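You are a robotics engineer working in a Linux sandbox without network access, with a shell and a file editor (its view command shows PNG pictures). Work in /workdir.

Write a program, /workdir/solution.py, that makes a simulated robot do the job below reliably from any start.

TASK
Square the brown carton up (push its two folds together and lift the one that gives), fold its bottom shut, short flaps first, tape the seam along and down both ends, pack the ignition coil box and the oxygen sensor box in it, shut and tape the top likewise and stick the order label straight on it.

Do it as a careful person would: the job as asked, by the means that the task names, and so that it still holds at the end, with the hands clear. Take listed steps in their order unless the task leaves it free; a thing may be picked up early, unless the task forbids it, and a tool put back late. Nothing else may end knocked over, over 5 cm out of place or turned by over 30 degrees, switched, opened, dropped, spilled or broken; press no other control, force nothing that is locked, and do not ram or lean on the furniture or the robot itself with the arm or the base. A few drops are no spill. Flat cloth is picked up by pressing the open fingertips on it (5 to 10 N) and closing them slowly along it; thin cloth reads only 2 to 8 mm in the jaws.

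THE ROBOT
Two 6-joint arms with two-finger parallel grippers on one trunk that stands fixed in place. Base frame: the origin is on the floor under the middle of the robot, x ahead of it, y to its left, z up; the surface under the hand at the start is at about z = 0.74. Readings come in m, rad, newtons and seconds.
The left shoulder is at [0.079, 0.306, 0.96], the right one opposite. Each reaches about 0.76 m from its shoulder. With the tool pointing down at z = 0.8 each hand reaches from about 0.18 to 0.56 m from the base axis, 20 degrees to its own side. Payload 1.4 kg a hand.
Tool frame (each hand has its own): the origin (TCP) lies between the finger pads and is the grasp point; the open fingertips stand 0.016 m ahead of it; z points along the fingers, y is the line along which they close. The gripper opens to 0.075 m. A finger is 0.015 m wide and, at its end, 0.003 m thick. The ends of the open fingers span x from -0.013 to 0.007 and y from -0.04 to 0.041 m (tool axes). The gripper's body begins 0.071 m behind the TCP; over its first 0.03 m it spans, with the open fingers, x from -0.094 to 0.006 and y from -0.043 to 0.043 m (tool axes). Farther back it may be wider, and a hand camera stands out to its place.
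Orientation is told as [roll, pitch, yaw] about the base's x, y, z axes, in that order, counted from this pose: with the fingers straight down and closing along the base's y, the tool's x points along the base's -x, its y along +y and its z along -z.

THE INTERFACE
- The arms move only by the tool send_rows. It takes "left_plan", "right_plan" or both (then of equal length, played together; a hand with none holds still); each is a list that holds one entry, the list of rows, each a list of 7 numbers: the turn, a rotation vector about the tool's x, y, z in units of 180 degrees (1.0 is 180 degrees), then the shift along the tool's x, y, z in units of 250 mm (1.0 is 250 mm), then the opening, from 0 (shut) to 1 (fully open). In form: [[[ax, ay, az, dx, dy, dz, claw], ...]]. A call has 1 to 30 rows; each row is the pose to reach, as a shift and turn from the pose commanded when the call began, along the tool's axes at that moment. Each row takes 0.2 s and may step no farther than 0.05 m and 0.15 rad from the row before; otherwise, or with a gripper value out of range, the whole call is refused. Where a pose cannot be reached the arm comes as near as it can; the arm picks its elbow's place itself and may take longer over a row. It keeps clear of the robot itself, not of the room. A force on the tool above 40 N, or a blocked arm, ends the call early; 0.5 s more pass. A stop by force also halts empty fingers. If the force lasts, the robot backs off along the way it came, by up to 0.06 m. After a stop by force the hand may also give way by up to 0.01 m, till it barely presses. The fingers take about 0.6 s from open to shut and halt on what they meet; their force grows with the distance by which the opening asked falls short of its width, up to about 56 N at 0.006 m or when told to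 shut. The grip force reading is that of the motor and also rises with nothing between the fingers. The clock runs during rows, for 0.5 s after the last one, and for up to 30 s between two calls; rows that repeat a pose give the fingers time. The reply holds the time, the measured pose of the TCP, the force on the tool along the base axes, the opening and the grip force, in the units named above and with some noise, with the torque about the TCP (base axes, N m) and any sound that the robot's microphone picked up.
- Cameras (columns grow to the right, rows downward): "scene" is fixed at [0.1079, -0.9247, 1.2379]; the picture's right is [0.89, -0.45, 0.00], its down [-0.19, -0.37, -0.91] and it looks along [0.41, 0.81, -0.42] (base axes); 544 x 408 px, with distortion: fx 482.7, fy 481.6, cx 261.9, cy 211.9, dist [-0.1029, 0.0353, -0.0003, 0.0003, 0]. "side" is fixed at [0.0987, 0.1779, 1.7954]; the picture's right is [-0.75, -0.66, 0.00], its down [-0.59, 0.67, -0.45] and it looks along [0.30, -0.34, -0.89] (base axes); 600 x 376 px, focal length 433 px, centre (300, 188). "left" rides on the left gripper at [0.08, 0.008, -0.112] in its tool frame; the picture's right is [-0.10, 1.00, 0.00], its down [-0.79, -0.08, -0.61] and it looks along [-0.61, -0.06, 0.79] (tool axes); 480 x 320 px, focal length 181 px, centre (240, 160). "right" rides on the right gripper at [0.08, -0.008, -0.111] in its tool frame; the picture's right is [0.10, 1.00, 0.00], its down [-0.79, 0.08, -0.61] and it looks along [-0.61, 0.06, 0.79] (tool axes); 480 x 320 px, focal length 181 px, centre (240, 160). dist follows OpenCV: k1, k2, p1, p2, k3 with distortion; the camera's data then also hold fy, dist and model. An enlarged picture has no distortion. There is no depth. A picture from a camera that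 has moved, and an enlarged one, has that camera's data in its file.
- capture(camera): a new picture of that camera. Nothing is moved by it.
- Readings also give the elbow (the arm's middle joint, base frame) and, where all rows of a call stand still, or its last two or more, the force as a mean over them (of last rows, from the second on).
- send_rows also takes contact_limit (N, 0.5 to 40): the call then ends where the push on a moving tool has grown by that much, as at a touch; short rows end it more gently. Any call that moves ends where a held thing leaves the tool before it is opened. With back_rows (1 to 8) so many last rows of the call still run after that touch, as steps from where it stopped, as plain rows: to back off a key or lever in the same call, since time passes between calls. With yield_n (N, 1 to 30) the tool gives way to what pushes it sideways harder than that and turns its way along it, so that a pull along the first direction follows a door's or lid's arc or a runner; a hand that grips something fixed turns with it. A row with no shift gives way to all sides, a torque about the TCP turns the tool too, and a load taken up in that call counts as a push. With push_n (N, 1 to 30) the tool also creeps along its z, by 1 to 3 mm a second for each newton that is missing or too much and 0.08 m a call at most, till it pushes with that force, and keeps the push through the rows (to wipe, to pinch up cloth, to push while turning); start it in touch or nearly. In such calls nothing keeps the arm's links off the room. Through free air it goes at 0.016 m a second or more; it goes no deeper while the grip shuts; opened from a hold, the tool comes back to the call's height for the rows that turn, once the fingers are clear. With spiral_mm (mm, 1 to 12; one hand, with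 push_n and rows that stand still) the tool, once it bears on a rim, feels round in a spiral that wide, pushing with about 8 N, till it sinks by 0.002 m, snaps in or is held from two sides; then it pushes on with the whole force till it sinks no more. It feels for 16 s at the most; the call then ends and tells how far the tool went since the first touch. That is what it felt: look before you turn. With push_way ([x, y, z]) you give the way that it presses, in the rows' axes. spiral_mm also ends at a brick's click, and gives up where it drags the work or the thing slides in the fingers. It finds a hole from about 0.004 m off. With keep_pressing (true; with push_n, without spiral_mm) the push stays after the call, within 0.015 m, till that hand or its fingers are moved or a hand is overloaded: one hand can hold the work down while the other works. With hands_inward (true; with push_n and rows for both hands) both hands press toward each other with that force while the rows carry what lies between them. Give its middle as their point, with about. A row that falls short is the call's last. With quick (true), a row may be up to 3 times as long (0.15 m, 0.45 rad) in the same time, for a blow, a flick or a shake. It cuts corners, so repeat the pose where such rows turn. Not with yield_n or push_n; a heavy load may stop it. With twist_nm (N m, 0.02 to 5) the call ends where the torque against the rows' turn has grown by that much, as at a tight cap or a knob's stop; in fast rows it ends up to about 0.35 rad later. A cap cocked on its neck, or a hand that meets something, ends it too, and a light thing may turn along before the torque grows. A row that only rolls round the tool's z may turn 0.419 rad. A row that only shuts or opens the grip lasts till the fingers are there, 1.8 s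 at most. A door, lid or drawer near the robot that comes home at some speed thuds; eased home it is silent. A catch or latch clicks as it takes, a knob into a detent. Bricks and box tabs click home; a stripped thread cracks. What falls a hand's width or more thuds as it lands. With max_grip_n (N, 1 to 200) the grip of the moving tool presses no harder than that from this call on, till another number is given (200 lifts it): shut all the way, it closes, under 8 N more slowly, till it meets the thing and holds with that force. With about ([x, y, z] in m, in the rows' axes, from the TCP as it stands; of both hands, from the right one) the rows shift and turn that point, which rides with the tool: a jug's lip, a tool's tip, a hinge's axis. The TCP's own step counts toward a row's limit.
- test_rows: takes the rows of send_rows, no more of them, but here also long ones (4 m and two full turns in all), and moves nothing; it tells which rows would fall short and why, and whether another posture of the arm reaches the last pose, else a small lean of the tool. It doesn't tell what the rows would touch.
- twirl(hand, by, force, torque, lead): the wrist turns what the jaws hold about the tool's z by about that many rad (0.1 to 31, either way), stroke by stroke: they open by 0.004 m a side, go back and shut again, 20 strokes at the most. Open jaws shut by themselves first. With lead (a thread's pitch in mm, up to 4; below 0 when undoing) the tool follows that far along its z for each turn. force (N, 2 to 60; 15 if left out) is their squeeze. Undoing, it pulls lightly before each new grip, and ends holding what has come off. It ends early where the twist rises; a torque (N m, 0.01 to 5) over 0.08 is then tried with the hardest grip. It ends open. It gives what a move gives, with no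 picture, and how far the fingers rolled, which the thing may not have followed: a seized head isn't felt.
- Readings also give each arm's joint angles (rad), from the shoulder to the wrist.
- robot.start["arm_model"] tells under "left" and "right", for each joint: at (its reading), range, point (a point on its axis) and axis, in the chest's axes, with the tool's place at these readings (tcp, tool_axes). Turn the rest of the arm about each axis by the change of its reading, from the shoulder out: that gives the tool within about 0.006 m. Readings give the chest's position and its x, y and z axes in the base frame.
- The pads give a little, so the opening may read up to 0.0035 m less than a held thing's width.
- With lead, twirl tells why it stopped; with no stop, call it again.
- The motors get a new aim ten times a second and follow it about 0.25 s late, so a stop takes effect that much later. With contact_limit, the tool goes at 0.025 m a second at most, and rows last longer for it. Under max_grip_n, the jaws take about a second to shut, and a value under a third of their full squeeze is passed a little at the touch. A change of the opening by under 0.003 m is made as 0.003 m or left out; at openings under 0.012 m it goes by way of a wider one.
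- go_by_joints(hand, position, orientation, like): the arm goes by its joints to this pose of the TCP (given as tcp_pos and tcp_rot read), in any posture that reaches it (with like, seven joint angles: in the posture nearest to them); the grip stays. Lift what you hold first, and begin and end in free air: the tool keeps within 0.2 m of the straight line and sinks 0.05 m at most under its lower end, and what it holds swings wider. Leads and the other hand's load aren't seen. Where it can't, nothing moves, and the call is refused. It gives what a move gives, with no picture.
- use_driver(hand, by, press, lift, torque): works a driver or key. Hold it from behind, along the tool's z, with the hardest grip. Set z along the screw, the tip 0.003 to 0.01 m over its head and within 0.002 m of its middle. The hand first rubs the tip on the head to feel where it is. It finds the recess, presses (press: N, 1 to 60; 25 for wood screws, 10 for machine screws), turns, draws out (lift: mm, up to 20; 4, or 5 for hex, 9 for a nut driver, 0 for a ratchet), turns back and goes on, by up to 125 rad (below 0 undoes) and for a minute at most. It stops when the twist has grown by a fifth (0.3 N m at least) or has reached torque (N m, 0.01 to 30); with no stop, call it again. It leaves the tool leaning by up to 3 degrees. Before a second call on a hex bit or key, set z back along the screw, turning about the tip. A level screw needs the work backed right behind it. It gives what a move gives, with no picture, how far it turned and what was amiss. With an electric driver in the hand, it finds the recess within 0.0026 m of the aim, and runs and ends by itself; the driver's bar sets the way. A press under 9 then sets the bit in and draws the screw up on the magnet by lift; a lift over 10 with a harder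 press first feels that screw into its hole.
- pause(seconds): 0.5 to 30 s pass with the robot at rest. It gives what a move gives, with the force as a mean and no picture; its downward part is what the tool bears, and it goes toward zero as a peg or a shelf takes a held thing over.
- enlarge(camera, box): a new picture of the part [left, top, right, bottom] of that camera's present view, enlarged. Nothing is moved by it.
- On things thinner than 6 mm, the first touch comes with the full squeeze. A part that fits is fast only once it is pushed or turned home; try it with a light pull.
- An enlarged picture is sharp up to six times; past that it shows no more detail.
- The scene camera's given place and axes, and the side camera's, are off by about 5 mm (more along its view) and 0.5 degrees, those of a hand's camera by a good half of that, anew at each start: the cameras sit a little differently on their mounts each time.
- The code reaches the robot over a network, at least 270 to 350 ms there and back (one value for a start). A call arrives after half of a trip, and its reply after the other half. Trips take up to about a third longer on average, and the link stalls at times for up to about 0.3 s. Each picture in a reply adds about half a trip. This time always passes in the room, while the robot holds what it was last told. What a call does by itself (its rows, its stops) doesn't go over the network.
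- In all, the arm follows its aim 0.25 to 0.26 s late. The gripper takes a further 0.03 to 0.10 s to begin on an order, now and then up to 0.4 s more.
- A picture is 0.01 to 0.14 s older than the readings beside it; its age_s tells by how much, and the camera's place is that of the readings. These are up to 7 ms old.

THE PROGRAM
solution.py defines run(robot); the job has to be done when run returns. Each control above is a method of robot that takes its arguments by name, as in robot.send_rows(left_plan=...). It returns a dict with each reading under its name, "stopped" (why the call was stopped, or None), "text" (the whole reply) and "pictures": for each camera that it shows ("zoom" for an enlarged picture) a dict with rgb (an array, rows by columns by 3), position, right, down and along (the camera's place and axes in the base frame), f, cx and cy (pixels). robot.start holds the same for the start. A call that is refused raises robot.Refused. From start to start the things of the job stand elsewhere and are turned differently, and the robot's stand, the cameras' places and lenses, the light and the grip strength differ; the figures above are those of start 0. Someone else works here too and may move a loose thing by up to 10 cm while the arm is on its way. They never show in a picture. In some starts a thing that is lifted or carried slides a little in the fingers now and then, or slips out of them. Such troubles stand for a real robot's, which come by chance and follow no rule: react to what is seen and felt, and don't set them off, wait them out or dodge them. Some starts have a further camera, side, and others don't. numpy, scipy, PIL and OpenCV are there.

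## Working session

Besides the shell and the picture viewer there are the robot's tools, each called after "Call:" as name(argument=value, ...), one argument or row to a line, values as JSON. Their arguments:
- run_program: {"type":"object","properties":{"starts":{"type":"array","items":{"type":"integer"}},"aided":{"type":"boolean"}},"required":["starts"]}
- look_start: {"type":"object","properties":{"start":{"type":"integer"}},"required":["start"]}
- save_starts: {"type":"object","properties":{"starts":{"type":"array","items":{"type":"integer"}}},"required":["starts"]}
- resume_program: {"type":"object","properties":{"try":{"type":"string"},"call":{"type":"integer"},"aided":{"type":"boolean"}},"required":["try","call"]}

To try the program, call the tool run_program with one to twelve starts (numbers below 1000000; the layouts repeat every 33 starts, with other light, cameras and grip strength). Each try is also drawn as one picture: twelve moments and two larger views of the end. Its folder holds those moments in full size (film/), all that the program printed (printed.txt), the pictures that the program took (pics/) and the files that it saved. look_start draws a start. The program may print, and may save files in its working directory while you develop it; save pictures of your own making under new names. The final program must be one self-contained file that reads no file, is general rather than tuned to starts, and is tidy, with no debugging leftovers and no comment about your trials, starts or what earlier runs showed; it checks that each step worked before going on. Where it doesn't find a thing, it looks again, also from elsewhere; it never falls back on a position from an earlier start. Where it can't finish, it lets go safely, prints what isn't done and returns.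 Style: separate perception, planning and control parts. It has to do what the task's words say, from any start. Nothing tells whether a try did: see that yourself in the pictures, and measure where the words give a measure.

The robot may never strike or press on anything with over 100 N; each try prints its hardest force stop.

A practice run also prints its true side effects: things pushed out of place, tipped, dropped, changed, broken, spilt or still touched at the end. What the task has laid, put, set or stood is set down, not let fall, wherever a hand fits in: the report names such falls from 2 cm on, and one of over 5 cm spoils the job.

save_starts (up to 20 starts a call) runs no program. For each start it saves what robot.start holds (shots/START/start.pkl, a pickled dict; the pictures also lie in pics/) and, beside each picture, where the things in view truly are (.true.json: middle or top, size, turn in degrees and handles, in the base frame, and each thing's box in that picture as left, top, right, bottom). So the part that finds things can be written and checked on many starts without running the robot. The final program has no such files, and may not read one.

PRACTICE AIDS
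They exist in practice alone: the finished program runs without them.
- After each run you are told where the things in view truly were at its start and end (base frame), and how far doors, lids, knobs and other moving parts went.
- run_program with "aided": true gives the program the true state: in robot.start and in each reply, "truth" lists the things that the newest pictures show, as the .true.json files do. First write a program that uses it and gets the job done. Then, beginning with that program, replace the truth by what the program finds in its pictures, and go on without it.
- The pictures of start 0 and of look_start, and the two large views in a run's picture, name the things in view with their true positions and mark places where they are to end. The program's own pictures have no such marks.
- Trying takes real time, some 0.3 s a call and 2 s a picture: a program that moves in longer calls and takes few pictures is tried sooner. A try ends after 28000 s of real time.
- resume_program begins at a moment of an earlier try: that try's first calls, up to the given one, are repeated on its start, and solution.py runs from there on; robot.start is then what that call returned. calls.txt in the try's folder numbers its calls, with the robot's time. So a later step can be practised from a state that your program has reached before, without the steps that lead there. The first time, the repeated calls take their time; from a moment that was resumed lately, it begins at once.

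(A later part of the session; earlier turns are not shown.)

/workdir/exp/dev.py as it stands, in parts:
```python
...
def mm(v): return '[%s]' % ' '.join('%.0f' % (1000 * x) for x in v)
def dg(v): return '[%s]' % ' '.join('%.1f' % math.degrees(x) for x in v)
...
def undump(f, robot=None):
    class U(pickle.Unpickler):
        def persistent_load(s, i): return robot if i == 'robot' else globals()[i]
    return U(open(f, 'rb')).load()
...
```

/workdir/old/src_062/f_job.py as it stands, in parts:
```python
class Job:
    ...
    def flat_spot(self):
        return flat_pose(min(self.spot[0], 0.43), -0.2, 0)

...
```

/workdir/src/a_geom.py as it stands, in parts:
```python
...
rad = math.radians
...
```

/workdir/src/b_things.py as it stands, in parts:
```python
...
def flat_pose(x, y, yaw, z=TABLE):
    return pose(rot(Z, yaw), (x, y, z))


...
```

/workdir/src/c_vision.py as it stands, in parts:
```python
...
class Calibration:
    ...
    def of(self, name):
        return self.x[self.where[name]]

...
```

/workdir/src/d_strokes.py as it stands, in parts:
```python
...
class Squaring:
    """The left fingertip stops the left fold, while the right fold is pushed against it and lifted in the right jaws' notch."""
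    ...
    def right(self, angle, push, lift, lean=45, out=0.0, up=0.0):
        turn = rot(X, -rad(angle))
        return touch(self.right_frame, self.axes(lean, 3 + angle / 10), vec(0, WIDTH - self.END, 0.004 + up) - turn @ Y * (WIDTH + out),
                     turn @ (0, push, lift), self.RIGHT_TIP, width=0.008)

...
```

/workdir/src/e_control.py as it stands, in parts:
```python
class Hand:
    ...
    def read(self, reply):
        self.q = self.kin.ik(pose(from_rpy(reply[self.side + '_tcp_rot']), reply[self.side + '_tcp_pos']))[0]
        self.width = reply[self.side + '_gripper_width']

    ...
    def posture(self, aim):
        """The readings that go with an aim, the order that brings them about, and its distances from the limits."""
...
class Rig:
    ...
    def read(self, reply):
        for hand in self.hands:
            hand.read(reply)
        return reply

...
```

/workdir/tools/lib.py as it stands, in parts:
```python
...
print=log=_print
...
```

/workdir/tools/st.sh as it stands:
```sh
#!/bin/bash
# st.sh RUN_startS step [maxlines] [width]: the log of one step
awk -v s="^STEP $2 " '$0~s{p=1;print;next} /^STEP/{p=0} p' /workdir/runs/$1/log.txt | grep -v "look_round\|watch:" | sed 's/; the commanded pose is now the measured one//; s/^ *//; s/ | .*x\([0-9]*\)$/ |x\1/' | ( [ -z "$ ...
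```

```bash
cd /workdir && C=1 tools/st.sh 071_start161 3 12 200; tools/st.sh 071_start161 4 30 200; grep -n "m1 \|m2 " runs/071_start161/log.txt | cut -c1-400
```

```text
STEP 3 draw the carton near t=106 call=56 real=227
. 114 c57 slide_carton:1965 |l [495 -229 798] e[-3 -6 11] F[-1 4 0] w0.0 lw=2
. 118 c58 slide_carton:1965 |r [500 -472 789] e[4 1 2] F[-1 0 1] w0.0 lw=2
. 128 c60 slide_carton:1966 |l [412 -90 784] e[-7 5 -13] F[2 -3 -1] w0.0 |r [406 -348 793] e[-6 -3 -4] F[0 1 -1] w0.0 lw=2
m14 ok carton [423 -244] [2.1 2.1 -0.0 0.0 0.0 -0.0] E[-10 -0 0] 1 t0 lw=2 |x8
STEP 4 square the carton up t=128 call=63 real=265
. 133 c64 square_up:1979 |l [414 -44 823] e[-2 3 -9] F[1 -0 -1] w0.0
. 136 c65 square_up:1980 |r [428 -444 834] e[-3 -0 -1] F[-2 2 1] w8.0
m15 ok carton [425 -246] [2.0 2.1 -0.0 0.0 0.0 -0.0] E[-8 -2 0] 1 t0 lw=2 |x7
. 136 c68 square_up:1983 |l [414 -45 823] e[-2 2 -9] F[2 -1 0] w0.0 |r [428 -443 834] e[-3 1 -1] F[-2 2 1] w8.0
PRINT Trying to square the carton up: a pose is out of the right hand's reach [('square_up', 1983), ('move', 1618), ('play', 2370), ('play', 1595)]
. 139 c69 slacken:1623 |l [414 -45 823] e[-0 1 -0] F[0 -0 -1] w0.0 |r [429 -444 834] e[1 -1 -0] F[2 -2 0] w8.0
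. 140 c70 let_go:1754 |l [414 -44 823] e[-0 0 0] F[0 -0 -1] w0.0
. 142 c71 let_go:1755 |l [414 -45 825] e[0 -1 2] F[-0 0 -1] w20.0
. 144 c72 let_go:1756 |l [408 -16 891] e[-1 -0 1] F[1 0 -1] w20.0
. 145 c73 let_go:1754 |r [429 -444 833] e[0 0 -0] F[-0 1 -0] w8.0
. 147 c74 let_go:1755 |r [430 -445 833] e[1 -0 -1] F[1 -1 1] w28.1
. 150 c75 let_go:1756 |r [418 -481 889] e[0 1 -4] F[0 1 -1] w28.1
m16 ok carton [426 -244] [1.6 2.6 -0.0 0.0 0.0 -0.0] E[-8 -0 1] 1 t0 lw=2 |x3
m17 ok coil [326 174] [74.7] E[-9 -1] 1 t0 |x1
m18 ok sensor [605 19] [-1.7] E[-9 1] 0 t0 |x1
m19 ok label [449 135] [-8.6] E[-10 0] 0 t0 |x2
m20 ok gun [449 -649] [24.9 -0.0 0.0] E[-1 4] -0 t0 |x3
m21 ok leaflet [679 -295] [4.1] |x5
. 178 c92 square_up:1979 |l [418 -41 831] e[-2 6 -0] F[-2 0 0] w0.0
. 181 c93 square_up:1980 |r [431 -447 836] e[-1 -3 2] F[-2 2 2] w8.7
m22 ok carton [424 -245] [2.0 2.6 -0.0 0.0 0.0 -0.0] E[-9 -1 1] 1 t0 lw=2 |x4
. 181 c96 square_up:1983 |l [419 -41 831] e[-1 5 -0] F[-0 0 1] w0.0 |r [431 -447 836] e[-1 -3 1] F[-2 2 2] w8.7
PRINT Trying to square the carton up: a pose is out of the right hand's reach [('square_up', 1983), ('move', 1618), ('play', 2370), ('play', 1595)]
. 184 c97 slacken:1623 |l [417 -40 832] e[-2 1 1] F[-1 -0 -1] w0.0 |r [432 -449 838] e[1 -2 2] F[2 -2 1] w8.7
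. 185 c98 let_go:1754 |l [414 -40 830] e[-3 1 -1] F[-1 0 -0] w0.0
. 187 c99 let_go:1755 |l [414 -39 831] e[-3 1 -1] F[0 0 -0] w20.0
. 190 c100 let_go:1756 |l [406 -9 891] e[-6 2 -8] F[-1 0 -1] w20.0
. 191 c101 let_go:1754 |r [431 -449 840] e[-1 -0 1] F[0 0 0] w8.7
. 192 c102 let_go:1755 |r [431 -449 840] e[-1 -0 1] F[-0 1 -1] w28.8
6:  m1 ok carton [496 -357] [0.9 2.1 -0.0 0.0 0.0 -0.0] E[-7 1 0] -0 t0 lw=2 | sc95/95 ri86/86 le56/56 si94/94 sc95/95 ri43/43 le86/86 si105/105 x6
7:  m2 ok coil [354 -33] [23.2] E[-7 -2] 0 t0 | sc24/31 ri7/10 le20/27 si32/32 sc24/30 ri13/18 le19/22 si30/30 x6
```

```bash
cd /workdir && tools/st.sh 071_start145 14 75 200
```

```text
STEP 14 pack the second box t=661 call=261 real=1459
. 672 c263 seize:1806 |l [581 318 853] e[4 1 3] F[-2 -1 0] w75.0
m40 ok coil [577 314] [-44.7] E[-4 1] 0 t0 |x3
. 675 c266 seize:1809 |l [576 316 782] e[-2 2 22] F[2 0 8] w75.0
PRINT Trying to pack the second box: something holds the left hand back [('pack', 2208), ('carry', 1843), ('take', 1817), ('seize', 1809)]
. 677 c267 slacken:1623 |l [573 317 783] e[-3 1 2] F[-2 -0 -0] w75.0
. 678 c268 let_go:1754 |l [570 318 786] e[-3 1 3] F[-5 -1 -0] w75.0
. 680 c269 let_go:1755 |l [571 318 787] e[-2 1 4] F[-0 0 -0] w75.0
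. 683 c270 let_go:1756 |l [563 325 855] e[-3 1 -3] F[5 -0 -0] w75.0
m41 ok carton [412 -224] [12.1 90.7 2.2 -0.6 0.5 42.5] E[-6 3 0] 0 t90 lw=89 |x1
m42 NO coil [577 314] [-44.7] E[-33 65] 0 t0 |x2
m43 ok coil [604 249] [-45.1] E[-6 -0] -0 t0 |x2
m44 ok label [419 238] [6.6] E[-6 1] -0 t0 |x1
m45 ok gun [490 -603] [24.2 -0.0 -0.0] E[-6 6] 0 t0 |x1
m46 ok leaflet [621 -100] [0.7] |x2
. 724 c287 seize:1806 |l [606 245 853] e[-1 -1 2] F[1 1 0] w75.0
m47 ok coil [602 253] [-45.1] E[-8 4] -0 t0 |x4
. 728 c290 seize:1809 |l [603 250 760] e[-2 0 -1] F[1 -0 0] w75.0
. 731 c291 seize:1810 |l [602 250 755] e[-3 0 -5] F[0 -0 0] w51.0
. 733 c292 take:1819 |l [600 251 778] e[-5 1 -12] F[-1 -0 -3] w51.0
TEXT send_rows ['heard: thud', 'stopped in row 10 (left hand): the held thing left the tool']
. 738 c294 put:1827 |l [567 419 956] e[0 0 0] F[-1 -0 0] w6.6
PRINT Trying to pack the second box: stopped in row 10 (left hand): the held thing left the tool [('pack', 2208), ('carry', 1844), ('put', 1827), ('travel', 1681)]
. 739 c295 slacken:1623 |l [574 422 961] e[7 3 5] F[6 2 1] w0.0
. 740 c296 let_go:1754 |l [576 421 960] e[2 -1 -1] F[2 1 1] w0.0
. 742 c297 let_go:1755 |l [574 422 961] e[-0 0 -0] F[-2 0 -1] w20.0
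. 745 c298 let_go:1756 |l [550 418 1029] e[0 2 -2] F[-3 -0 -1] w20.0
m48 ok carton [412 -224] [12.0 90.6 2.2 -0.6 0.5 44.6] E[-6 3 0] 0 t90 lw=89 |x1
m49 NO coil [602 253] [-45.1] E[-23 -231] -13 t0 |x1
m50 NO coil [251 528] [-90.0] E[-374 44] 32 t0 |x0
m51 ok label [419 237] [6.6] E[-6 0] -0 t0 |x1
m52 ok gun [490 -603] [24.2 -0.0 -0.0] E[-6 6] 0 t0 |x1
m53 ok leaflet [621 -100] [0.7] |x2
m54 NO coil [602 253] [-45.1] E[-23 -231] -13 t0 |x1
m55 NO coil [736 463] [15.0] E[111 -21] -43 t0 |x0
m56 NO coil [602 253] [-45.1] E[-23 -231] -13 t0 |x1
m57 NO coil [904 498] [75.0] E[279 14] 17 t0 |x1
. 802 c327 seize:1806 |l [607 248 852] e[1 -2 2] F[-3 -0 -0] w74.9
m58 NO coil [602 253] [-45.1] E[-23 -231] -13 t0 |x0
m59 NO coil [908 448] [0.0] E[283 -36] 32 t0 |x0
PRINT Trying to pack the second box: the ignition coil box is not to be seen [('pack', 2208), ('carry', 1843), ('take', 1817), ('seize', 1807)]
. 805 c330 slacken:1623 |l [606 246 853] e[-0 -2 1] F[2 0 -0] w74.9
. 806 c331 let_go:1754 |l [607 246 853] e[1 -1 -0] F[1 -0 -0] w74.9
. 808 c332 let_go:1755 |l [607 246 852] e[1 -1 -0] F[0 0 1] w74.9
. 810 c333 let_go:1756 |l [585 264 914] e[-3 -0 -8] F[-0 -0 -1] w74.9
m60 ok carton [412 -224] [12.0 90.7 2.3 -0.7 0.5 42.7] E[-7 3 0] 0 t90 lw=89 |x1
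m61 NO coil [602 253] [-45.1] E[-23 -231] -13 t0 |x1
m62 NO coil [520 509] [45.0] E[-105 25] -13 t0 |x0
m63 ok label [419 237] [6.6] E[-6 0] -0 t0 |x1
m64 ok gun [490 -603] [24.2 -0.0 -0.0] E[-6 6] 0 t0 |x0
m65 ok leaflet [621 -100] [0.7] |x2
m66 NO coil [602 253] [-45.1] E[-23 -231] -13 t0 |x1
m67 NO coil [708 472] [-15.0] E[83 -12] 17 t0 |x0
m68 NO coil [602 253] [-45.1] E[-23 -231] -13 t0 |x1
m69 NO coil [708 472] [-15.0] E[83 -12] 17 t0 |x0
. 869 c362 seize:1806 |l [606 253 852] e[1 3 1] F[-4 0 -0] w74.9
m70 NO coil [602 253] [-45.1] E[-23 -231] -13 t0 |x0
m71 NO coil [908 448] [0.0] E[283 -36] 32 t0 |x0
PRINT Trying to pack the second box: the ignition coil box is not to be seen [('pack', 2208), ('carry', 1843), ('take', 1817), ('seize', 1807)]
. 872 c365 slacken:1623 |l [607 252 853] e[1 -1 2] F[1 0 0] w74.9
. 873 c366 let_go:1754 |l [609 251 854] e[2 -1 1] F[-2 1 0] w74.9
. 874 c367 let_go:1755 |l [609 251 854] e[2 -1 1] F[-2 -0 -1] w74.9
. 877 c368 let_go:1756 |l [588 267 915] e[0 -2 -7] F[-1 0 -2] w74.9
m72 ok carton [412 -224] [12.1 90.6 2.2 -0.5 0.4 43.4] E[-6 3 0] 0 t90 lw=89 |x1
m73 NO coil [602 253] [-45.1] E[-23 -231] -13 t0 |x1
m74 NO coil [251 537] [-90.0] E[-374 53] 32 t0 |x0
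m75 ok label [420 237] [6.6] E[-5 0] -0 t0 |x1
m76 ok gun [490 -603] [24.2 -0.0 -0.0] E[-6 6] 0 t0 |x0
m77 ok leaflet [621 -100] [0.7] |x2
m78 NO coil [602 253] [-45.1] E[-23 -231] -13 t0 |x1
m79 NO coil [681 500] [-75.0] E[56 16] -43 t0 |x0
m80 NO coil [602 253] [-45.1] E[-23 -231] -13 t0 |x1
m81 NO coil [708 472] [-15.0] E[83 -12] 17 t0 |x0
. 935 c397 seize:1806 |l [607 251 855] e[2 1 4] F[-3 0 -0] w74.9
m82 NO coil [602 253] [-45.1] E[-23 -231] -13 t0 |x0
```

```bash
cd /workdir && cat tools/lib.py tools/mont.py; export OMP_NUM_THREADS=1; cat > /tmp/a.py <<'EOF'
exec(open('/workdir/tools/lib.py').read())
job,dev=undump('/workdir/runs/071_start161/s04.pkl')
print(mm(job.flat_spot[:3,3]), dg(job.right.trim), dg(job.right.calibration.of('right')[:6]))
r=job.right
for x in (.40,.415,.43,.445):
  for y in (-.2,-.22,-.23,-.24,-.25):
    s=Squaring(flat_pose(x,y,rad(2)))
    aims=[s.right(2,0,0,out=.015,up=.012),s.right(2,0,-1.5,out=.015),s.right(2,7,-3)]
    print(x,y,np.min([r.posture(a)[2] for a in aims],0))
EOF
python3 /tmp/a.py
```

```text
import sys,time,os; sys.path.insert(0,'/workdir/tools')
from util import *
for _f in sorted(glob.glob('/workdir/src/*.py'))+['/workdir/exp/dev.py']: exec(compile(open(_f).read(),_f,'exec'))
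print=log=_print
_s=start(5); K={h:Kinematics(_s['arm_model'][h],np.array(_s['chest position'])) for h in('left','right')}
import sys,cv2,numpy as np
def mont(files,out,cols=3,w=544,labels=None):
    ims=[]
    for i,f in enumerate(files):
        im=cv2.imread(f) if isinstance(f,str) else f
        im=cv2.resize(im,(w,int(round(im.shape[0]*w/im.shape[1]))),interpolation=cv2.INTER_AREA if w<im.shape[1] else cv2.INTER_CUBIC)
        lab=labels[i] if labels else (f.split('/')[-1] if isinstance(f,str) else str(i))
        cv2.putText(im,str(lab),(3,14),0,0.45,(0,0,0),3);cv2.putText(im,str(lab),(3,14),0,0.45,(0,255,255),1)
        ims.append(im)
    h=max(i.shape[0] for i in ims)
    ims=[np.pad(i,((0,h-i.shape[0]),(0,0),(0,0))) for i in ims]
    while len(ims)%cols: ims.append(np.zeros_like(ims[0]))
    cv2.imwrite(out,np.vstack([np.hstack(ims[i:i+cols]) for i in range(0,len(ims),cols)]))
if __name__=='__main__':
    mont(sys.argv[4:],sys.argv[1],int(sys.argv[2]),int(sys.argv[3]))
[415 -230 740] [-0.2 0.3 0.2 0.2 -0.1 -0.0] [0.8 -1.0 0.6 -2.0 0.4 -1.1]
0.4 -0.2 [2.051 0.863 0.442 0.175 0.786 1.345]
0.4 -0.22 [2.014 0.805 0.324 0.09  0.802 1.303]
0.4 -0.23 [1.996 0.771 0.263 0.044 0.811 1.282]
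0.4 -0.24 [ 1.978  0.734  0.202 -0.006  0.819  1.263]
0.4 -0.25 [ 1.961  0.69   0.139 -0.062  0.828  1.244]
0.415 -0.2 [2.067 0.805 0.32  0.123 0.779 1.364]
0.415 -0.22 [2.03  0.738 0.205 0.029 0.795 1.321]
0.415 -0.23 [ 2.013  0.697  0.146 -0.025  0.803  1.301]
0.415 -0.24 [ 1.995  0.648  0.086 -0.087  0.811  1.282]
0.415 -0.25 [ 1.978  0.582  0.025 -0.166  0.82   1.263]
0.43 -0.2 [2.082 0.735 0.197 0.059 0.774 1.381]
0.43 -0.22 [ 2.046  0.649  0.085 -0.055  0.789  1.339]
0.43 -0.23 [ 2.028  0.587  0.027 -0.131  0.796  1.319]
0.43 -0.24 [ 2.008  0.439 -0.029 -0.298  0.804  1.297]
0.43 -0.25 [ 1.931  0.378 -0.09  -0.37   0.812  1.217]
0.445 -0.2 [ 2.096  0.64   0.073 -0.032  0.768  1.398]
0.445 -0.22 [ 2.052  0.436 -0.034 -0.27   0.783  1.348]
0.445 -0.23 [ 1.978  0.378 -0.091 -0.34   0.79   1.271]
0.445 -0.24 [ 1.903  0.319 -0.15  -0.409  0.742  1.193]
0.445 -0.25 [ 1.826  0.259 -0.209 -0.48   0.689  1.115]
```

View /workdir/runs/071_start145/m057.jpg

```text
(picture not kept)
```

```bash
cd /workdir && C=1 tools/st.sh 071_start159 20 42 210 | sed 's/lw=.*//'
```

```text
STEP 20 lay the label on t=1105 call=418 real=2485
. 1116 c420 take_label:2232 |l [371 198 864] e[-1 0 -1] F[-0 -0 1] w36.0 C[470 -53 792] -40 t90 
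m60 ok label [444 216] [-6.2] E[-7 -1] -0 t0 |x5
. 1121 c424 take_label:2233 |l [404 222 817] e[0 2 2] F[-2 -0 1] w36.0 C[470 -53 792] -40 t90 
. 1123 c425 take_label:2234 |l [405 222 822] e[1 2 7] F[-0 -1 3] w0.3 C[470 -53 792] -40 t90 
. 1127 c426 take_label:2235 |l [397 216 996] e[1 1 1] F[-0 0 -1] w0.3 C[470 -53 792] -40 t90 
. 1133 c428 lay_label:2246 |l [357 -112 988] e[-2 2 3] F[-1 3 -0] w0.3 C[470 -53 792] -40 t90 
. 1138 c429 lay_label:2248 |l [358 -116 866] e[-0 -3 1] F[-0 -0 0] w0.3 C[470 -53 792] -40 t90 
. 1142 c430 lay_label:2249 |r [456 -192 893] e[1 1 -1] F[0 0 -1] w31.5 C[470 -53 792] -40 t90 
m61 ok label [387 -143] [-37.5] E[-8 -0] -1 t17 |x1
. 1147 c434 lay_label:2257 |r [415 -166 848] e[0 -1 1] F[1 1 12] w31.5 C[470 -53 792] -40 t90 
TEXT send_rows ['left hand out of reach, approached as far as the arm can: row 8 (row 8: the arm would meet the other arm; short by 0.007 m and 0.0 rad)']
. 1151 c436 lay_label:2258 |l [328 -117 871] e[0 0 0] F[0 -0 0] w15.2 C[470 -53 792] -40 t90 
PRINT Trying to lay the label on: an arm fell short of its aim [('lay_label', 2258), ('go', 1675), ('move', 1618), ('play', 2370)]
. 1152 c437 slacken:1623 |l [330 -118 872] e[2 -1 1] F[-1 1 0] w15.2 |r [414 -166 844] e[-1 1 -1] F[2 -0 1] w31.5 C[470 -53 792] -40 t90 
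. 1153 c438 let_go:1754 |l [334 -120 873] e[3 -3 1] F[0 2 0] w15.2 C[470 -53 792] -40 t90 
. 1155 c439 let_go:1755 |l [334 -122 872] e[4 -4 1] F[-0 1 0] w35.2 C[470 -53 792] -40 t90 
TEXT send_rows ['left hand out of reach, approached as far as the arm can: row 2 (row 2: the arm would meet the other arm; short by 0.004 m and 0.0 rad)']
. 1158 c441 let_go:1756 |l [324 -120 876] e[0 0 0] F[0 0 0] w35.2 C[470 -53 792] -40 t90 
. 1159 c442 let_go:1754 |r [414 -166 844] e[0 0 0] F[2 0 2] w31.5 C[470 -53 792] -40 t90 
. 1161 c443 let_go:1755 |r [416 -163 845] e[2 3 1] F[1 1 2] w51.5 C[470 -55 792] -40 t90 
. 1163 c444 let_go:1756 |r [416 -168 913] e[-2 1 -5] F[-1 1 -1] w51.5 C[470 -55 792] -40 t90 
m62 ok carton [443 -91] [31.5 90.9 90.0 90.0 90.0 90.0] E[-8 1 0] -1 t90 
m63 ok gun [409 -611] [24.8 -0.0 -0.0] E[-11 6] -0 t0 |x3
m64 ok leaflet [654 -167] [0.9] |x2
m65 ok label [401 -104] [-57.0] E[-13 7] 1 t0 |x32
```

```bash
cd /workdir && tools/st.sh 071_start132 10 100 170 | grep -v "let_go\|slacken\|coil\|sensor\|label\|leaflet\|ok carton" | sed 's/lw=.*//' | sed -n 8,60p
```

```text
. 444 c184 tape:2125 |l [369 -69 1013] e[-2 -4 -3] F[2 -2 1] w74.9
. 451 c185 seize:1806 |r [368 -684 848] e[0 -2 4] F[-1 4 0] w74.9
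m33 ok gun [395 -640] [34.4 -0.0 0.0] E[-8 5] 0 t0 |x0
. 454 c188 seize:1809 |r [363 -680 754] e[-2 3 -0] F[0 0 1] w74.9
. 456 c189 seize:1810 |r [362 -681 751] e[-3 2 -3] F[-0 2 0] w21.8
. 458 c190 take:1819 |r [362 -678 778] e[-4 6 -6] F[-0 1 -4] w21.8
TEXT send_rows ['heard: thud', 'stopped in row 17 (right hand): the held thing left the tool']
. 464 c192 tape:2127 |r [579 -442 982] e[0 0 0] F[0 0 -0] w0.0 R[-77 -275 -58]
PRINT Trying to tape the bottom: stopped in row 17 (right hand): the held thing left the tool [('tape', 2127), ('travel', 1681), ('travel', 1639), ('play', 2370)]
m38 NO gun [395 -640] [34.4 -0.0 0.0] E[-213 -174] -80 t90 |x0
m39 NO gun [599 -459] [105.0 0.0 0.0] E[-9 7] -9 t90 |x2
m40 ok gun [603 -458] [114.8 -90.0 -21.5] E[-5 8] 1 t90 |x1
. 524 c217 push:1856 |r [587 -430 893] e[6 -1 5] F[-4 1 -1] w0.0
m42 ok gun [607 -456] [114.6 -90.0 -21.3] E[-1 10] 1 t90 |x2
. 532 c220 push:1858 |r [524 -457 897] e[-2 -2 -1] F[-2 1 -1] w0.0
. 534 c221 see_moved:1851 |r [444 -445 1012] e[-2 1 -2] F[2 -0 1] w74.9
m43 ok gun [567 -466] [125.8 -180.0 -4.0] E[2 13] 1 t176 |x1
. 539 c225 seize:1806 |r [582 -547 843] e[-2 -0 2] F[-4 2 1] w74.9
m44 ok gun [568 -468] [125.3 -180.0 -4.0] E[3 11] 0 t176 |x3
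. 542 c229 seize:1809 |r [583 -552 748] e[-0 -2 -3] F[-5 3 1] w74.9
. 545 c230 seize:1810 |r [585 -552 749] e[1 -2 -2] F[-2 1 1] w21.8
. 547 c231 take:1819 |r [582 -547 772] e[-1 2 -9] F[1 0 -4] w21.8
. 551 c232 put:1827 |r [394 -613 779] e[2 -4 -2] F[-0 0 -4] w21.8
. 553 c233 put:1828 |r [389 -609 752] e[-3 -1 3] F[1 -2 4] w21.8
. 556 c234 release:1822 |r [389 -609 753] e[-3 -1 3] F[0 -0 -0] w74.9
. 558 c235 leave:1834 |r [398 -588 827] e[-4 4 -5] F[2 -1 -2] w74.9
m45 ok gun [454 -558] [60.0 -180.0 -4.0] E[3 -4] 1 t176 |x1
. 566 c238 seize:1806 |r [386 -597 841] e[-3 5 1] F[-1 1 -0] w74.9
m46 ok gun [452 -557] [59.8 -180.0 -4.0] E[4 -3] 1 t176 |x3
. 570 c242 seize:1809 |r [389 -603 753] e[2 -3 3] F[-1 0 1] w74.9
. 572 c243 seize:1810 |r [390 -602 751] e[3 -2 1] F[-1 1 1] w48.0
PRINT Trying to tape the bottom: the tape gun is not in the jaws [('tape', 2118), ('right_gun', 1928), ('carry', 1843), ('take', 1817)]
m51 ok gun [438 -548] [60.1 -180.0 -4.0] E[7 -5] 2 t174 |x9
. 616 c264 seize:1806 |r [375 -593 841] e[2 -1 1] F[0 1 1] w74.9
m53 ok gun [431 -548] [58.0 -180.0 -4.0] E[7 -6] 1 t174 |x1
. 620 c268 seize:1809 |r [365 -590 749] e[0 -1 -1] F[1 0 0] w74.9
. 622 c269 seize:1810 |r [367 -591 750] e[2 -1 -1] F[0 1 2] w47.2
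PRINT Trying to tape the bottom: the tape gun is not in the jaws [('tape', 2118), ('right_gun', 1928), ('carry', 1843), ('take', 1817)]
m58 ok gun [425 -540] [58.8 -180.0 -4.0] E[5 -4] 2 t176 |x1
. 666 c290 seize:1806 |r [359 -583 840] e[1 -1 -1] F[1 1 1] w74.9
m60 ok gun [424 -540] [58.3 -180.0 -4.0] E[4 -4] 1 t176 |x1
. 670 c294 seize:1809 |r [360 -585 753] e[1 -3 2] F[0 -0 1] w74.9
. 672 c295 seize:1810 |r [359 -585 753] e[1 -3 3] F[-1 1 5] w21.8
. 674 c296 take:1819 |r [359 -584 782] e[0 -2 2] F[-0 -0 -6] w21.8
. 683 c298 put:1827 |r [469 -579 927] e[1 -2 5] F[0 0 -4] w21.8
. 685 c299 put:1828 |r [466 -578 898] e[-2 -2 8] F[-3 2 4] w21.8
. 687 c300 release:1822 |r [466 -580 890] e[-2 -3 -0] F[-0 0 1] w74.5
. 689 c301 leave:1834 |r [426 -598 927] e[-2 -2 -9] F[0 -2 -1] w74.5
m61 ok gun [472 -602] [-60.3 -90.0 48.0] E[-17 16] 1 t90 |x13
. 697 c305 push:1856 |r [494 -631 886] e[-2 -3 -2] F[-2 1 -0] w0.0
m62 ok gun [470 -602] [-60.9 -90.0 48.4] E[-19 16] 0 t90 |x11
. 705 c308 push:1858 |r [436 -662 896] e[-1 -1 -2] F[4 -4 0] w0.0
. 708 c309 see_moved:1851 |r [322 -599 1005] e[0 1 -6] F[2 -4 3] w74.5
```

```bash
cd /workdir && tools/st.sh 071_start163 19 200 150 | grep "gun \[\|PRINT\|push:1858\|seize:1810" | grep -v " NO " | sed 's/lw=.*//' | sed -n 2,52p
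```

```text
. 1224 c491 seize:1810 |r [403 -660 753] e[-1 0 -1] F[-1 3 -0] w21.8
PRINT Trying to tape the top: stopped in row 22 (right hand): the held thing left the tool [('tape', 2127), ('travel', 1681), ('travel', 1639), ('play
m90 ok gun [528 -397] [133.5 -180.0 -4.0] E[9 10] 0 t176 |x1
m92 ok gun [526 -401] [133.1 -180.0 -4.0] E[7 6] 0 t176 |x4
. 1301 c521 seize:1810 |r [551 -479 747] e[-2 0 -4] F[0 -1 -1] w21.8
m93 ok gun [452 -559] [60.4 -180.0 -4.0] E[15 -6] 0 t176 |x1
m94 ok gun [448 -560] [59.8 -180.0 -4.0] E[14 -8] 1 t176 |x2
. 1328 c535 seize:1810 |r [388 -607 754] e[5 -4 3] F[2 -1 2] w49.0
PRINT Trying to tape the top: the tape gun is not in the jaws [('tape', 2118), ('right_gun', 1928), ('carry', 1843), ('take', 1817)]
m97 ok gun [439 -556] [59.7 -180.0 -4.0] E[14 -7] 1 t176 |x1
m99 ok gun [439 -557] [59.6 -180.0 -4.0] E[14 -8] 1 t176 |x1
. 1378 c561 seize:1810 |r [374 -603 751] e[-0 -3 0] F[0 1 -1] w21.8
m100 ok gun [459 -600] [-59.6 -90.0 48.6] E[-19 13] 0 t90 |x22
m101 ok gun [457 -605] [-61.4 -90.0 48.5] E[-21 8] -1 t90 |x6
. 1411 c574 push:1858 |r [420 -665 888] e[-4 1 -10] F[-2 1 -1] w0.0
m105 ok gun [402 -644] [-67.8 -90.0 48.2] E[-15 14] 0 t90 |x2
m106 ok gun [403 -645] [-68.7 -90.0 48.5] E[-14 13] -1 t90 |x9
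. 1434 c583 push:1858 |r [484 -650 893] e[1 0 -5] F[-1 0 -2] w0.0
m110 ok gun [479 -621] [-47.4 -90.0 48.0] E[-16 8] 1 t90 |x3
m111 ok gun [470 -627] [-48.9 -90.0 48.0] E[-25 2] -1 t90 |x3
. 1457 c592 push:1858 |r [451 -690 894] e[1 3 -4] F[-1 1 -1] w0.0
m115 ok gun [424 -674] [-60.8 -90.0 48.1] E[-16 11] 0 t90 |x1
m116 ok gun [422 -678] [-61.9 -90.0 48.1] E[-18 7] -1 t90 |x13
. 1482 c602 push:1858 |r [387 -732 888] e[-1 5 -10] F[0 -1 0] w0.0
m120 ok gun [356 -715] [-71.6 -90.0 48.3] E[-13 15] 0 t90 |x2
m121 ok gun [357 -718] [-73.6 -90.0 48.2] E[-12 12] -2 t90 |x13
. 1506 c611 push:1858 |r [437 -730 895] e[2 -0 -3] F[4 -4 0] w0.0
m125 ok gun [438 -692] [-64.5 -90.0 47.7] E[-13 12] -1 t90 |x2
PRINT Trying to tape the top: the tape gun does not lie on its plate [('tape', 2118), ('right_gun', 1929)]
m128 ok gun [436 -692] [-63.9 -90.0 48.0] E[-15 12] 0 t90 |x2
m130 ok gun [433 -695] [-65.4 -90.0 48.1] E[-18 9] -1 t90 |x4
. 1565 c638 push:1858 |r [396 -755 895] e[-1 -2 -3] F[0 1 -1] w0.0
m134 ok gun [370 -728] [-80.1 -90.0 48.1] E[-10 16] -0 t90 |x2
m135 ok gun [368 -733] [-81.5 -90.0 48.1] E[-12 11] -2 t90 |x9
. 1588 c648 push:1858 |r [443 -754 888] e[-2 1 -10] F[1 0 -1] w0.0
m139 ok gun [446 -718] [-59.2 -90.0 48.0] E[-13 11] -0 t90 |x2
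m140 ok gun [439 -722] [-59.4 -90.0 48.4] E[-20 7] -0 t90 |x7
. 1611 c658 push:1858 |r [407 -778 888] e[-0 3 -10] F[4 -5 0] w0.0
m144 ok gun [374 -759] [-74.9 -90.0 48.0] E[-11 15] 0 t90 |x2
m145 ok gun [374 -762] [-76.3 -90.0 47.9] E[-11 12] -1 t90 |x9
. 1636 c668 push:1858 |r [454 -777 892] e[2 -0 -6] F[1 1 -1] w0.0
m148 ok gun [490 -794] [109.7 -90.0 -20.5] E[21 -49] 169 t90 |x0
m152 ok gun [447 -739] [-60.8 -90.0 48.4] E[-22 6] -2 t90 |x16
PRINT Trying to tape the top: the tape gun has moved [('tape', 2118), ('right_gun', 1926), ('topple_gun', 1909), ('slide', 1864)]
m155 ok gun [454 -734] [-59.1 -90.0 48.1] E[-15 11] -0 t90 |x2
m157 ok gun [448 -738] [-59.7 -90.0 48.3] E[-21 7] -1 t90 |x15
. 1708 c702 push:1858 |r [420 -797 898] e[3 1 -0] F[-2 1 -1] w0.0
m159 ok gun [401 -773] [-72.5 -0.0 -0.0] E[4 -2] -1 t0 |x2
m160 ok gun [401 -772] [-72.2 -0.0 -0.0] E[4 -1] -0 t0 |x3
. 1723 c712 seize:1810 |r [369 -730 754] e[1 0 0] F[0 -0 2] w21.8
m161 ok gun [389 -672] [24.8 -0.0 0.0] E[3 1] -0 t0 |x1
```

```bash
cd /workdir && tools/st.sh 071_start163 13 16 150 | grep -v let_go| sed 's/lw=.*//' ; tools/st.sh 071_start148 14 60 150 | grep -v "let_go\|slacken\|gun\|label\|leaflet\|ok carton" | sed 's/lw=.*//'
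```

```text
STEP 13 pack the first box t=790 call=323 real=1649
. 800 c325 seize:1806 |l [375 181 849] e[1 2 -1] F[0 -1 0] w74.6
m55 ok coil [374 180] [-74.9] E[7 -2] -1 t0 |x0
TEXT send_rows ['stopped in row 6 (left hand): the force on the tool passed its limit at 40 N (the readings are from after the stop)']
. 805 c329 seize:1809 |l [375 179 784] e[0 0 0] F[0 -0 -0] w74.6
PRINT Trying to pack the first box: stopped in row 6 (left hand): the force on the tool passed its limit at 40 N (the readings are from after the stop
. 806 c330 slacken:1623 |l [375 179 784] e[0 -1 0] F[-1 0 -0] w74.6
m56 ok carton [413 -229] [12.8 91.2 2.0 0.3 1.0 0.0] E[2 -2 0] -0 t90 
m57 NO coil [374 180] [-74.9] E[14 94] 0 t0 |x2
m58 ok coil [365 84] [-75.0] E[5 -2] 0 t0 |x0
m59 ok sensor [437 279] [-30.5] E[6 -3] -0 t0 |x2
m60 ok label [529 157] [27.6] E[5 -5] -0 t0 |x1
m61 ok gun [431 -616] [34.9 -0.0 0.0] E[-2 2] -0 t0 |x1
STEP 14 pack the second box t=656 call=255 real=1450
. 667 c257 seize:1806 |l [455 216 850] e[-0 -3 -0] F[-0 0 -0] w74.8
m40 ok coil [454 220] [-9.6] E[-5 -3] 0 t0 |x0
. 671 c261 seize:1809 |l [456 220 760] e[1 -0 1] F[-0 0 1] w74.8
. 675 c262 seize:1810 |l [453 222 758] e[-1 2 -2] F[-1 -1 1] w50.8
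. 676 c263 take:1819 |l [453 222 786] e[-2 2 -4] F[3 -0 -2] w50.8
TEXT send_rows ['stopped in row 4 (left hand): the held thing left the tool']
. 680 c265 put:1827 |l [425 162 841] e[0 0 0] F[0 0 -1] w0.0
PRINT Trying to pack the second box: stopped in row 4 (left hand): the held thing left the tool [('pack', 2208), ('carry', 1844), ('put', 1827), ('tra
m42 ok coil [459 212] [-10.2] E[-6 -2] -0 t0 |x1
. 727 c286 seize:1806 |l [461 213 852] e[1 1 2] F[-2 -0 1] w75.1
m46 ok coil [459 212] [-10.2] E[-6 -2] -0 t0 |x0
. 731 c290 seize:1809 |l [459 214 760] e[-1 2 -0] F[1 -0 1] w75.1
. 735 c291 seize:1810 |l [459 215 757] e[-1 2 -3] F[0 0 2] w50.8
. 736 c292 take:1819 |l [456 215 787] e[-4 3 -3] F[1 -0 -4] w50.8
. 742 c293 put:1827 |l [397 102 789] e[-4 3 -1] F[1 0 -1] w50.8
. 744 c294 put:1828 |l [400 99 758] e[-0 -0 -0] F[-0 1 7] w50.8
. 746 c295 release:1822 |l [399 100 755] e[-1 1 -3] F[-1 0 1] w74.8
. 748 c296 leave:1834 |l [398 106 840] e[1 0 -4] F[-1 0 -1] w74.8
m47 ok coil [401 99] [-60.0] E[-4 -1] 0 t0 |x0
. 759 c300 seize:1806 |r [397 102 852] e[-1 -2 1] F[-3 -3 -1] w74.8
m48 ok coil [399 101] [-60.0] E[-6 1] -0 t0 |x2
TEXT send_rows ['stopped in row 6 (right hand): the force on the tool passed its limit at 40 N (the readings are from after the stop)']
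. 763 c304 seize:1809 |r [398 105 788] e[0 0 0] F[-0 -1 -0] w74.8
PRINT Trying to pack the second box: stopped in row 6 (right hand): the force on the tool passed its limit at 40 N (the readings are from after the st
m50 ok coil [361 69] [-59.9] E[-3 -1] 0 t0 |x1
. 811 c325 seize:1806 |r [359 72 855] e[1 -1 5] F[-1 -1 0] w74.8
m54 ok coil [358 71] [-60.0] E[-6 1] -0 t0 |x2
. 814 c328 seize:1809 |r [355 76 760] e[-1 0 -1] F[0 0 0] w74.8
. 818 c329 seize:1810 |r [354 75 758] e[-2 -0 -3] F[0 -0 1] w51.0
. 820 c330 take:1819 |r [354 74 784] e[-2 -1 -7] F[0 -0 -4] w51.0
. 827 c331 pack:2211 |r [414 -246 968] e[-0 1 -2] F[-0 -0 -2] w51.0
. 832 c335 pack:2212 |r [414 -248 890] e[-2 -0 -0] F[-0 0 -2] w51.0
. 836 c336 pack:2213 |r [408 -248 772] e[-1 2 -0] F[1 -0 -2] w51.0
. 838 c337 release:1822 |r [409 -250 773] e[1 -0 1] F[-0 1 0] w60.9
. 842 c338 pack:2216 |r [416 -250 971] e[1 -1 1] F[-0 -0 -1] w60.9
INSIDE ignition coil box 1.05
```

```bash
cd /workdir && export OMP_NUM_THREADS=1; cat > tools/joints.py <<'EOF'
import pickle,glob,numpy as np,sys
np.set_printoptions(precision=2,suppress=True,linewidth=200)
FR=np.radians((0.16,0.48,0.4,0.34,0.32,0.2)); KK=np.array([80,80,80,10,10,10.])
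def load(d):
    L=[]
    with open(d+'/joints.pkl','rb') as f:
        while True:
            try: L.append(pickle.load(f))
            except EOFError: return L
def free(L,side): return [e for e in L if e['side']==side and 'travel' in e['names'] and not e['load'] and len(e['rows'])>2 and np.allclose(e['rows'][-1],e['rows'][-2])]
if __name__=='__main__':
  for d in sorted(glob.glob('/workdir/runs/%s_*'%sys.argv[1])):
    L=load(d)
    for side in ('left','right'):
        E=free(L,side)
        off=np.degrees([e['rows'][-1,:6]-e['q'] for e in E]); lag=np.array([e['lag']/FR for e in E]); W=np.array([e['weight'] for e in E])
        err=np.degrees([e['wanted']-e['q'] for e in E])
        out=[]
        for j in range(6):
            A=np.c_[np.ones(len(E)),lag[:,j]]; c=np.linalg.lstsq(A,off[:,j],rcond=None)[0]; out.append((*c,(off[:,j]-A@c).std()))
        out=np.array(out)
        print(d[-3:],side[0],len(E),'const',out[:,0],'fric',out[:,1],'res',out[:,2],'now',np.sqrt((err**2).mean(0)),'F%.0f'%max(np.linalg.norm(e['F'][:3]) for e in E))
EOF
python3 tools/joints.py 071
```

```text
132 l 42 const [ 0.03  0.09 -0.15  0.05  0.01  0.05] fric [0.22 0.57 0.43 0.22 0.31 0.19] res [0.16 0.42 0.63 0.41 0.21 0.22] now [0.25 0.49 0.76 0.6  0.32 0.29] F4
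132 r 58 const [ 0.02  0.03 -0.21  0.16 -0.02  0.01] fric [0.19 0.69 0.39 0.17 0.41 0.25] res [0.16 0.34 0.59 0.39 0.2  0.22] now [0.22 0.59 0.74 0.59 0.3  0.33] F5
135 l 37 const [-0.07  0.09 -0.05 -0.01 -0.05 -0.05] fric [0.22 0.52 0.45 0.38 0.29 0.22] res [0.11 0.22 0.31 0.3  0.19 0.17] now [0.19 0.36 0.39 0.37 0.29 0.28] F4
135 r 35 const [ 0.01  0.06 -0.09  0.08 -0.07  0.02] fric [0.21 0.6  0.39 0.16 0.43 0.34] res [0.09 0.27 0.27 0.3  0.14 0.18] now [0.16 0.45 0.43 0.48 0.26 0.32] F5
141 l 33 const [ 0.03  0.14 -0.21  0.09 -0.   -0.04] fric [0.16 0.49 0.34 0.31 0.31 0.25] res [0.15 0.33 0.44 0.36 0.22 0.2 ] now [0.24 0.49 0.63 0.46 0.35 0.3 ] F3
141 r 32 const [ 0.04 -0.08  0.17 -0.03 -0.03  0.05] fric [0.19 0.56 0.27 0.16 0.4  0.29] res [0.15 0.32 0.44 0.32 0.15 0.21] now [0.23 0.46 0.59 0.54 0.3  0.35] F4
145 l 60 const [ 0.02  0.03 -0.02 -0.01  0.01 -0.01] fric [0.19 0.56 0.37 0.18 0.35 0.26] res [0.14 0.4  0.68 0.43 0.19 0.2 ] now [0.2  0.58 0.88 0.69 0.29 0.3 ] F4
145 r 52 const [ 0.02  0.07 -0.17  0.08 -0.03 -0.01] fric [0.18 0.46 0.29 0.18 0.45 0.37] res [0.14 0.29 0.47 0.25 0.15 0.18] now [0.2  0.4  0.62 0.44 0.31 0.4 ] F5
148 l 38 const [ 0.01  0.07 -0.11  0.06 -0.01 -0.03] fric [0.14 0.5  0.39 0.19 0.38 0.31] res [0.15 0.23 0.36 0.37 0.18 0.23] now [0.22 0.3  0.49 0.55 0.33 0.4 ] F4
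148 r 38 const [ 0.02  0.12 -0.11  0.07  0.01  0.04] fric [0.22 0.53 0.37 0.27 0.4  0.31] res [0.15 0.27 0.35 0.23 0.13 0.24] now [0.19 0.35 0.46 0.32 0.21 0.38] F4
150 l 34 const [-0.06  0.11 -0.31  0.16 -0.07 -0.05] fric [0.17 0.42 0.4  0.33 0.31 0.27] res [0.15 0.33 0.47 0.38 0.26 0.24] now [0.18 0.46 0.67 0.57 0.34 0.32] F4
150 r 31 const [-0.02 -0.05  0.07  0.05 -0.07 -0.07] fric [0.22 0.58 0.18 0.19 0.41 0.41] res [0.17 0.3  0.52 0.31 0.17 0.23] now [0.21 0.49 0.71 0.49 0.29 0.4 ] F4
156 l 37 const [ 0.01  0.02 -0.05  0.05  0.01 -0.01] fric [0.21 0.42 0.34 0.26 0.28 0.21] res [0.2  0.35 0.46 0.37 0.24 0.23] now [0.33 0.45 0.58 0.5  0.35 0.33] F3
156 r 34 const [ 0.    0.1  -0.01  0.05 -0.05 -0.01] fric [0.17 0.54 0.35 0.25 0.5  0.29] res [0.11 0.3  0.47 0.36 0.14 0.2 ] now [0.16 0.48 0.59 0.55 0.39 0.3 ] F7
157 l 45 const [-0.03  0.03 -0.11  0.01 -0.02  0.03] fric [0.24 0.59 0.36 0.26 0.26 0.24] res [0.18 0.36 0.39 0.34 0.24 0.23] now [0.3  0.51 0.51 0.48 0.37 0.32] F3
157 r 43 const [ 0.03  0.1  -0.12  0.11 -0.01 -0.01] fric [0.21 0.53 0.37 0.19 0.36 0.24] res [0.14 0.28 0.41 0.3  0.17 0.2 ] now [0.23 0.43 0.47 0.5  0.25 0.29] F4
159 l 36 const [ 0.06  0.17 -0.24  0.    0.04  0.03] fric [0.1  0.6  0.4  0.37 0.26 0.28] res [0.16 0.29 0.54 0.38 0.19 0.27] now [0.24 0.47 0.67 0.52 0.28 0.42] F4
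159 r 37 const [ 0.02  0.14 -0.08  0.05 -0.03 -0.02] fric [0.17 0.58 0.41 0.29 0.37 0.29] res [0.14 0.23 0.38 0.28 0.17 0.19] now [0.21 0.38 0.56 0.43 0.32 0.28] F4
161 l 34 const [-0.05  0.08 -0.01 -0.02 -0.04 -0.04] fric [0.12 0.58 0.31 0.11 0.43 0.31] res [0.15 0.33 0.56 0.35 0.2  0.16] now [0.22 0.54 0.77 0.65 0.34 0.31] F4
161 r 33 const [ 0.   -0.02  0.06  0.06 -0.06  0.03] fric [0.23 0.63 0.57 0.26 0.36 0.22] res [0.14 0.25 0.41 0.27 0.13 0.29] now [0.22 0.43 0.58 0.36 0.21 0.4 ] F4
163 l 60 const [-0.    0.06 -0.18  0.05 -0.02  0.02] fric [0.15 0.49 0.39 0.22 0.28 0.23] res [0.16 0.38 0.48 0.35 0.21 0.22] now [0.22 0.49 0.62 0.55 0.32 0.32] F4
163 r 84 const [ 0.03  0.03 -0.05  0.07 -0.03 -0.  ] fric [0.19 0.55 0.24 0.28 0.32 0.33] res [0.15 0.33 0.68 0.44 0.15 0.26] now [0.24 0.49 0.87 0.59 0.21 0.43] F4
164 l 35 const [ 0.04 -0.04  0.02 -0.01  0.04  0.04] fric [0.19 0.52 0.34 0.19 0.38 0.3 ] res [0.16 0.26 0.44 0.46 0.2  0.24] now [0.2  0.33 0.67 0.71 0.26 0.4 ] F3
164 r 34 const [-0.    0.06 -0.1   0.1  -0.03 -0.04] fric [0.22 0.61 0.42 0.21 0.46 0.37] res [0.1  0.27 0.41 0.28 0.16 0.18] now [0.18 0.45 0.51 0.45 0.33 0.36] F4
```

```bash
cd /workdir && export OMP_NUM_THREADS=1; cat > /tmp/a.py <<'EOF'
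import sys; sys.path.insert(0,'/workdir/tools')
from joints import *
import cv2
E=[];S=[];LD=[]
for d in sorted(glob.glob('/workdir/runs/071_*')):
    L=load(d)
    for side in ('left','right'): E+=free(L,side)
    S+=[e for e in L if 'travel' not in e['names'] and 'grip' not in e['names'] and any(n in e['names'] for n in('seize','leave','take_flap','take_label','let_go','lay_label')) and not e['load'] and len(e['rows'])>3]
    LD+=[e for e in L if 'travel' in e['names'] and e['load'] and len(e['rows'])>3 and np.allclose(e['rows'][-1],e['rows'][-2])]
im=np.full((3*300,6*300,3),255,np.uint8)
for r,D in enumerate((E,S,LD)):
    for j in range(6):
        cx,cy=150+300*j,150+300*r
        cv2.line(im,(cx-140,cy),(cx+140,cy),(0,0,0)); cv2.line(im,(cx,cy-140),(cx,cy+140),(0,0,0))
        for k in(-1,1): cv2.line(im,(cx-140,cy+k*80),(cx+140,cy+k*80),(200,200,200))
        for e in D:
            if len(e['rows'])<4: continue
            v=np.degrees(e['rows'][-1,j]-e['rows'][-3,j]); off=np.degrees(e['rows'][-1,j]-e['q'][j]) if r<2 else np.degrees(e['wanted'][j]+e['lag'][j]+e['trim'][j]-e['q'][j])
            cv2.circle(im,(int(cx+np.clip(v*30,-145,145)),int(cy-np.clip(off*80,-145,145))),1,(255,0,0) if e['side']=='left' else (0,0,255),-1)
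cv2.imwrite('/tmp/a.png',im)
EOF
python3 /tmp/a.py
```

```text
(no output)
```

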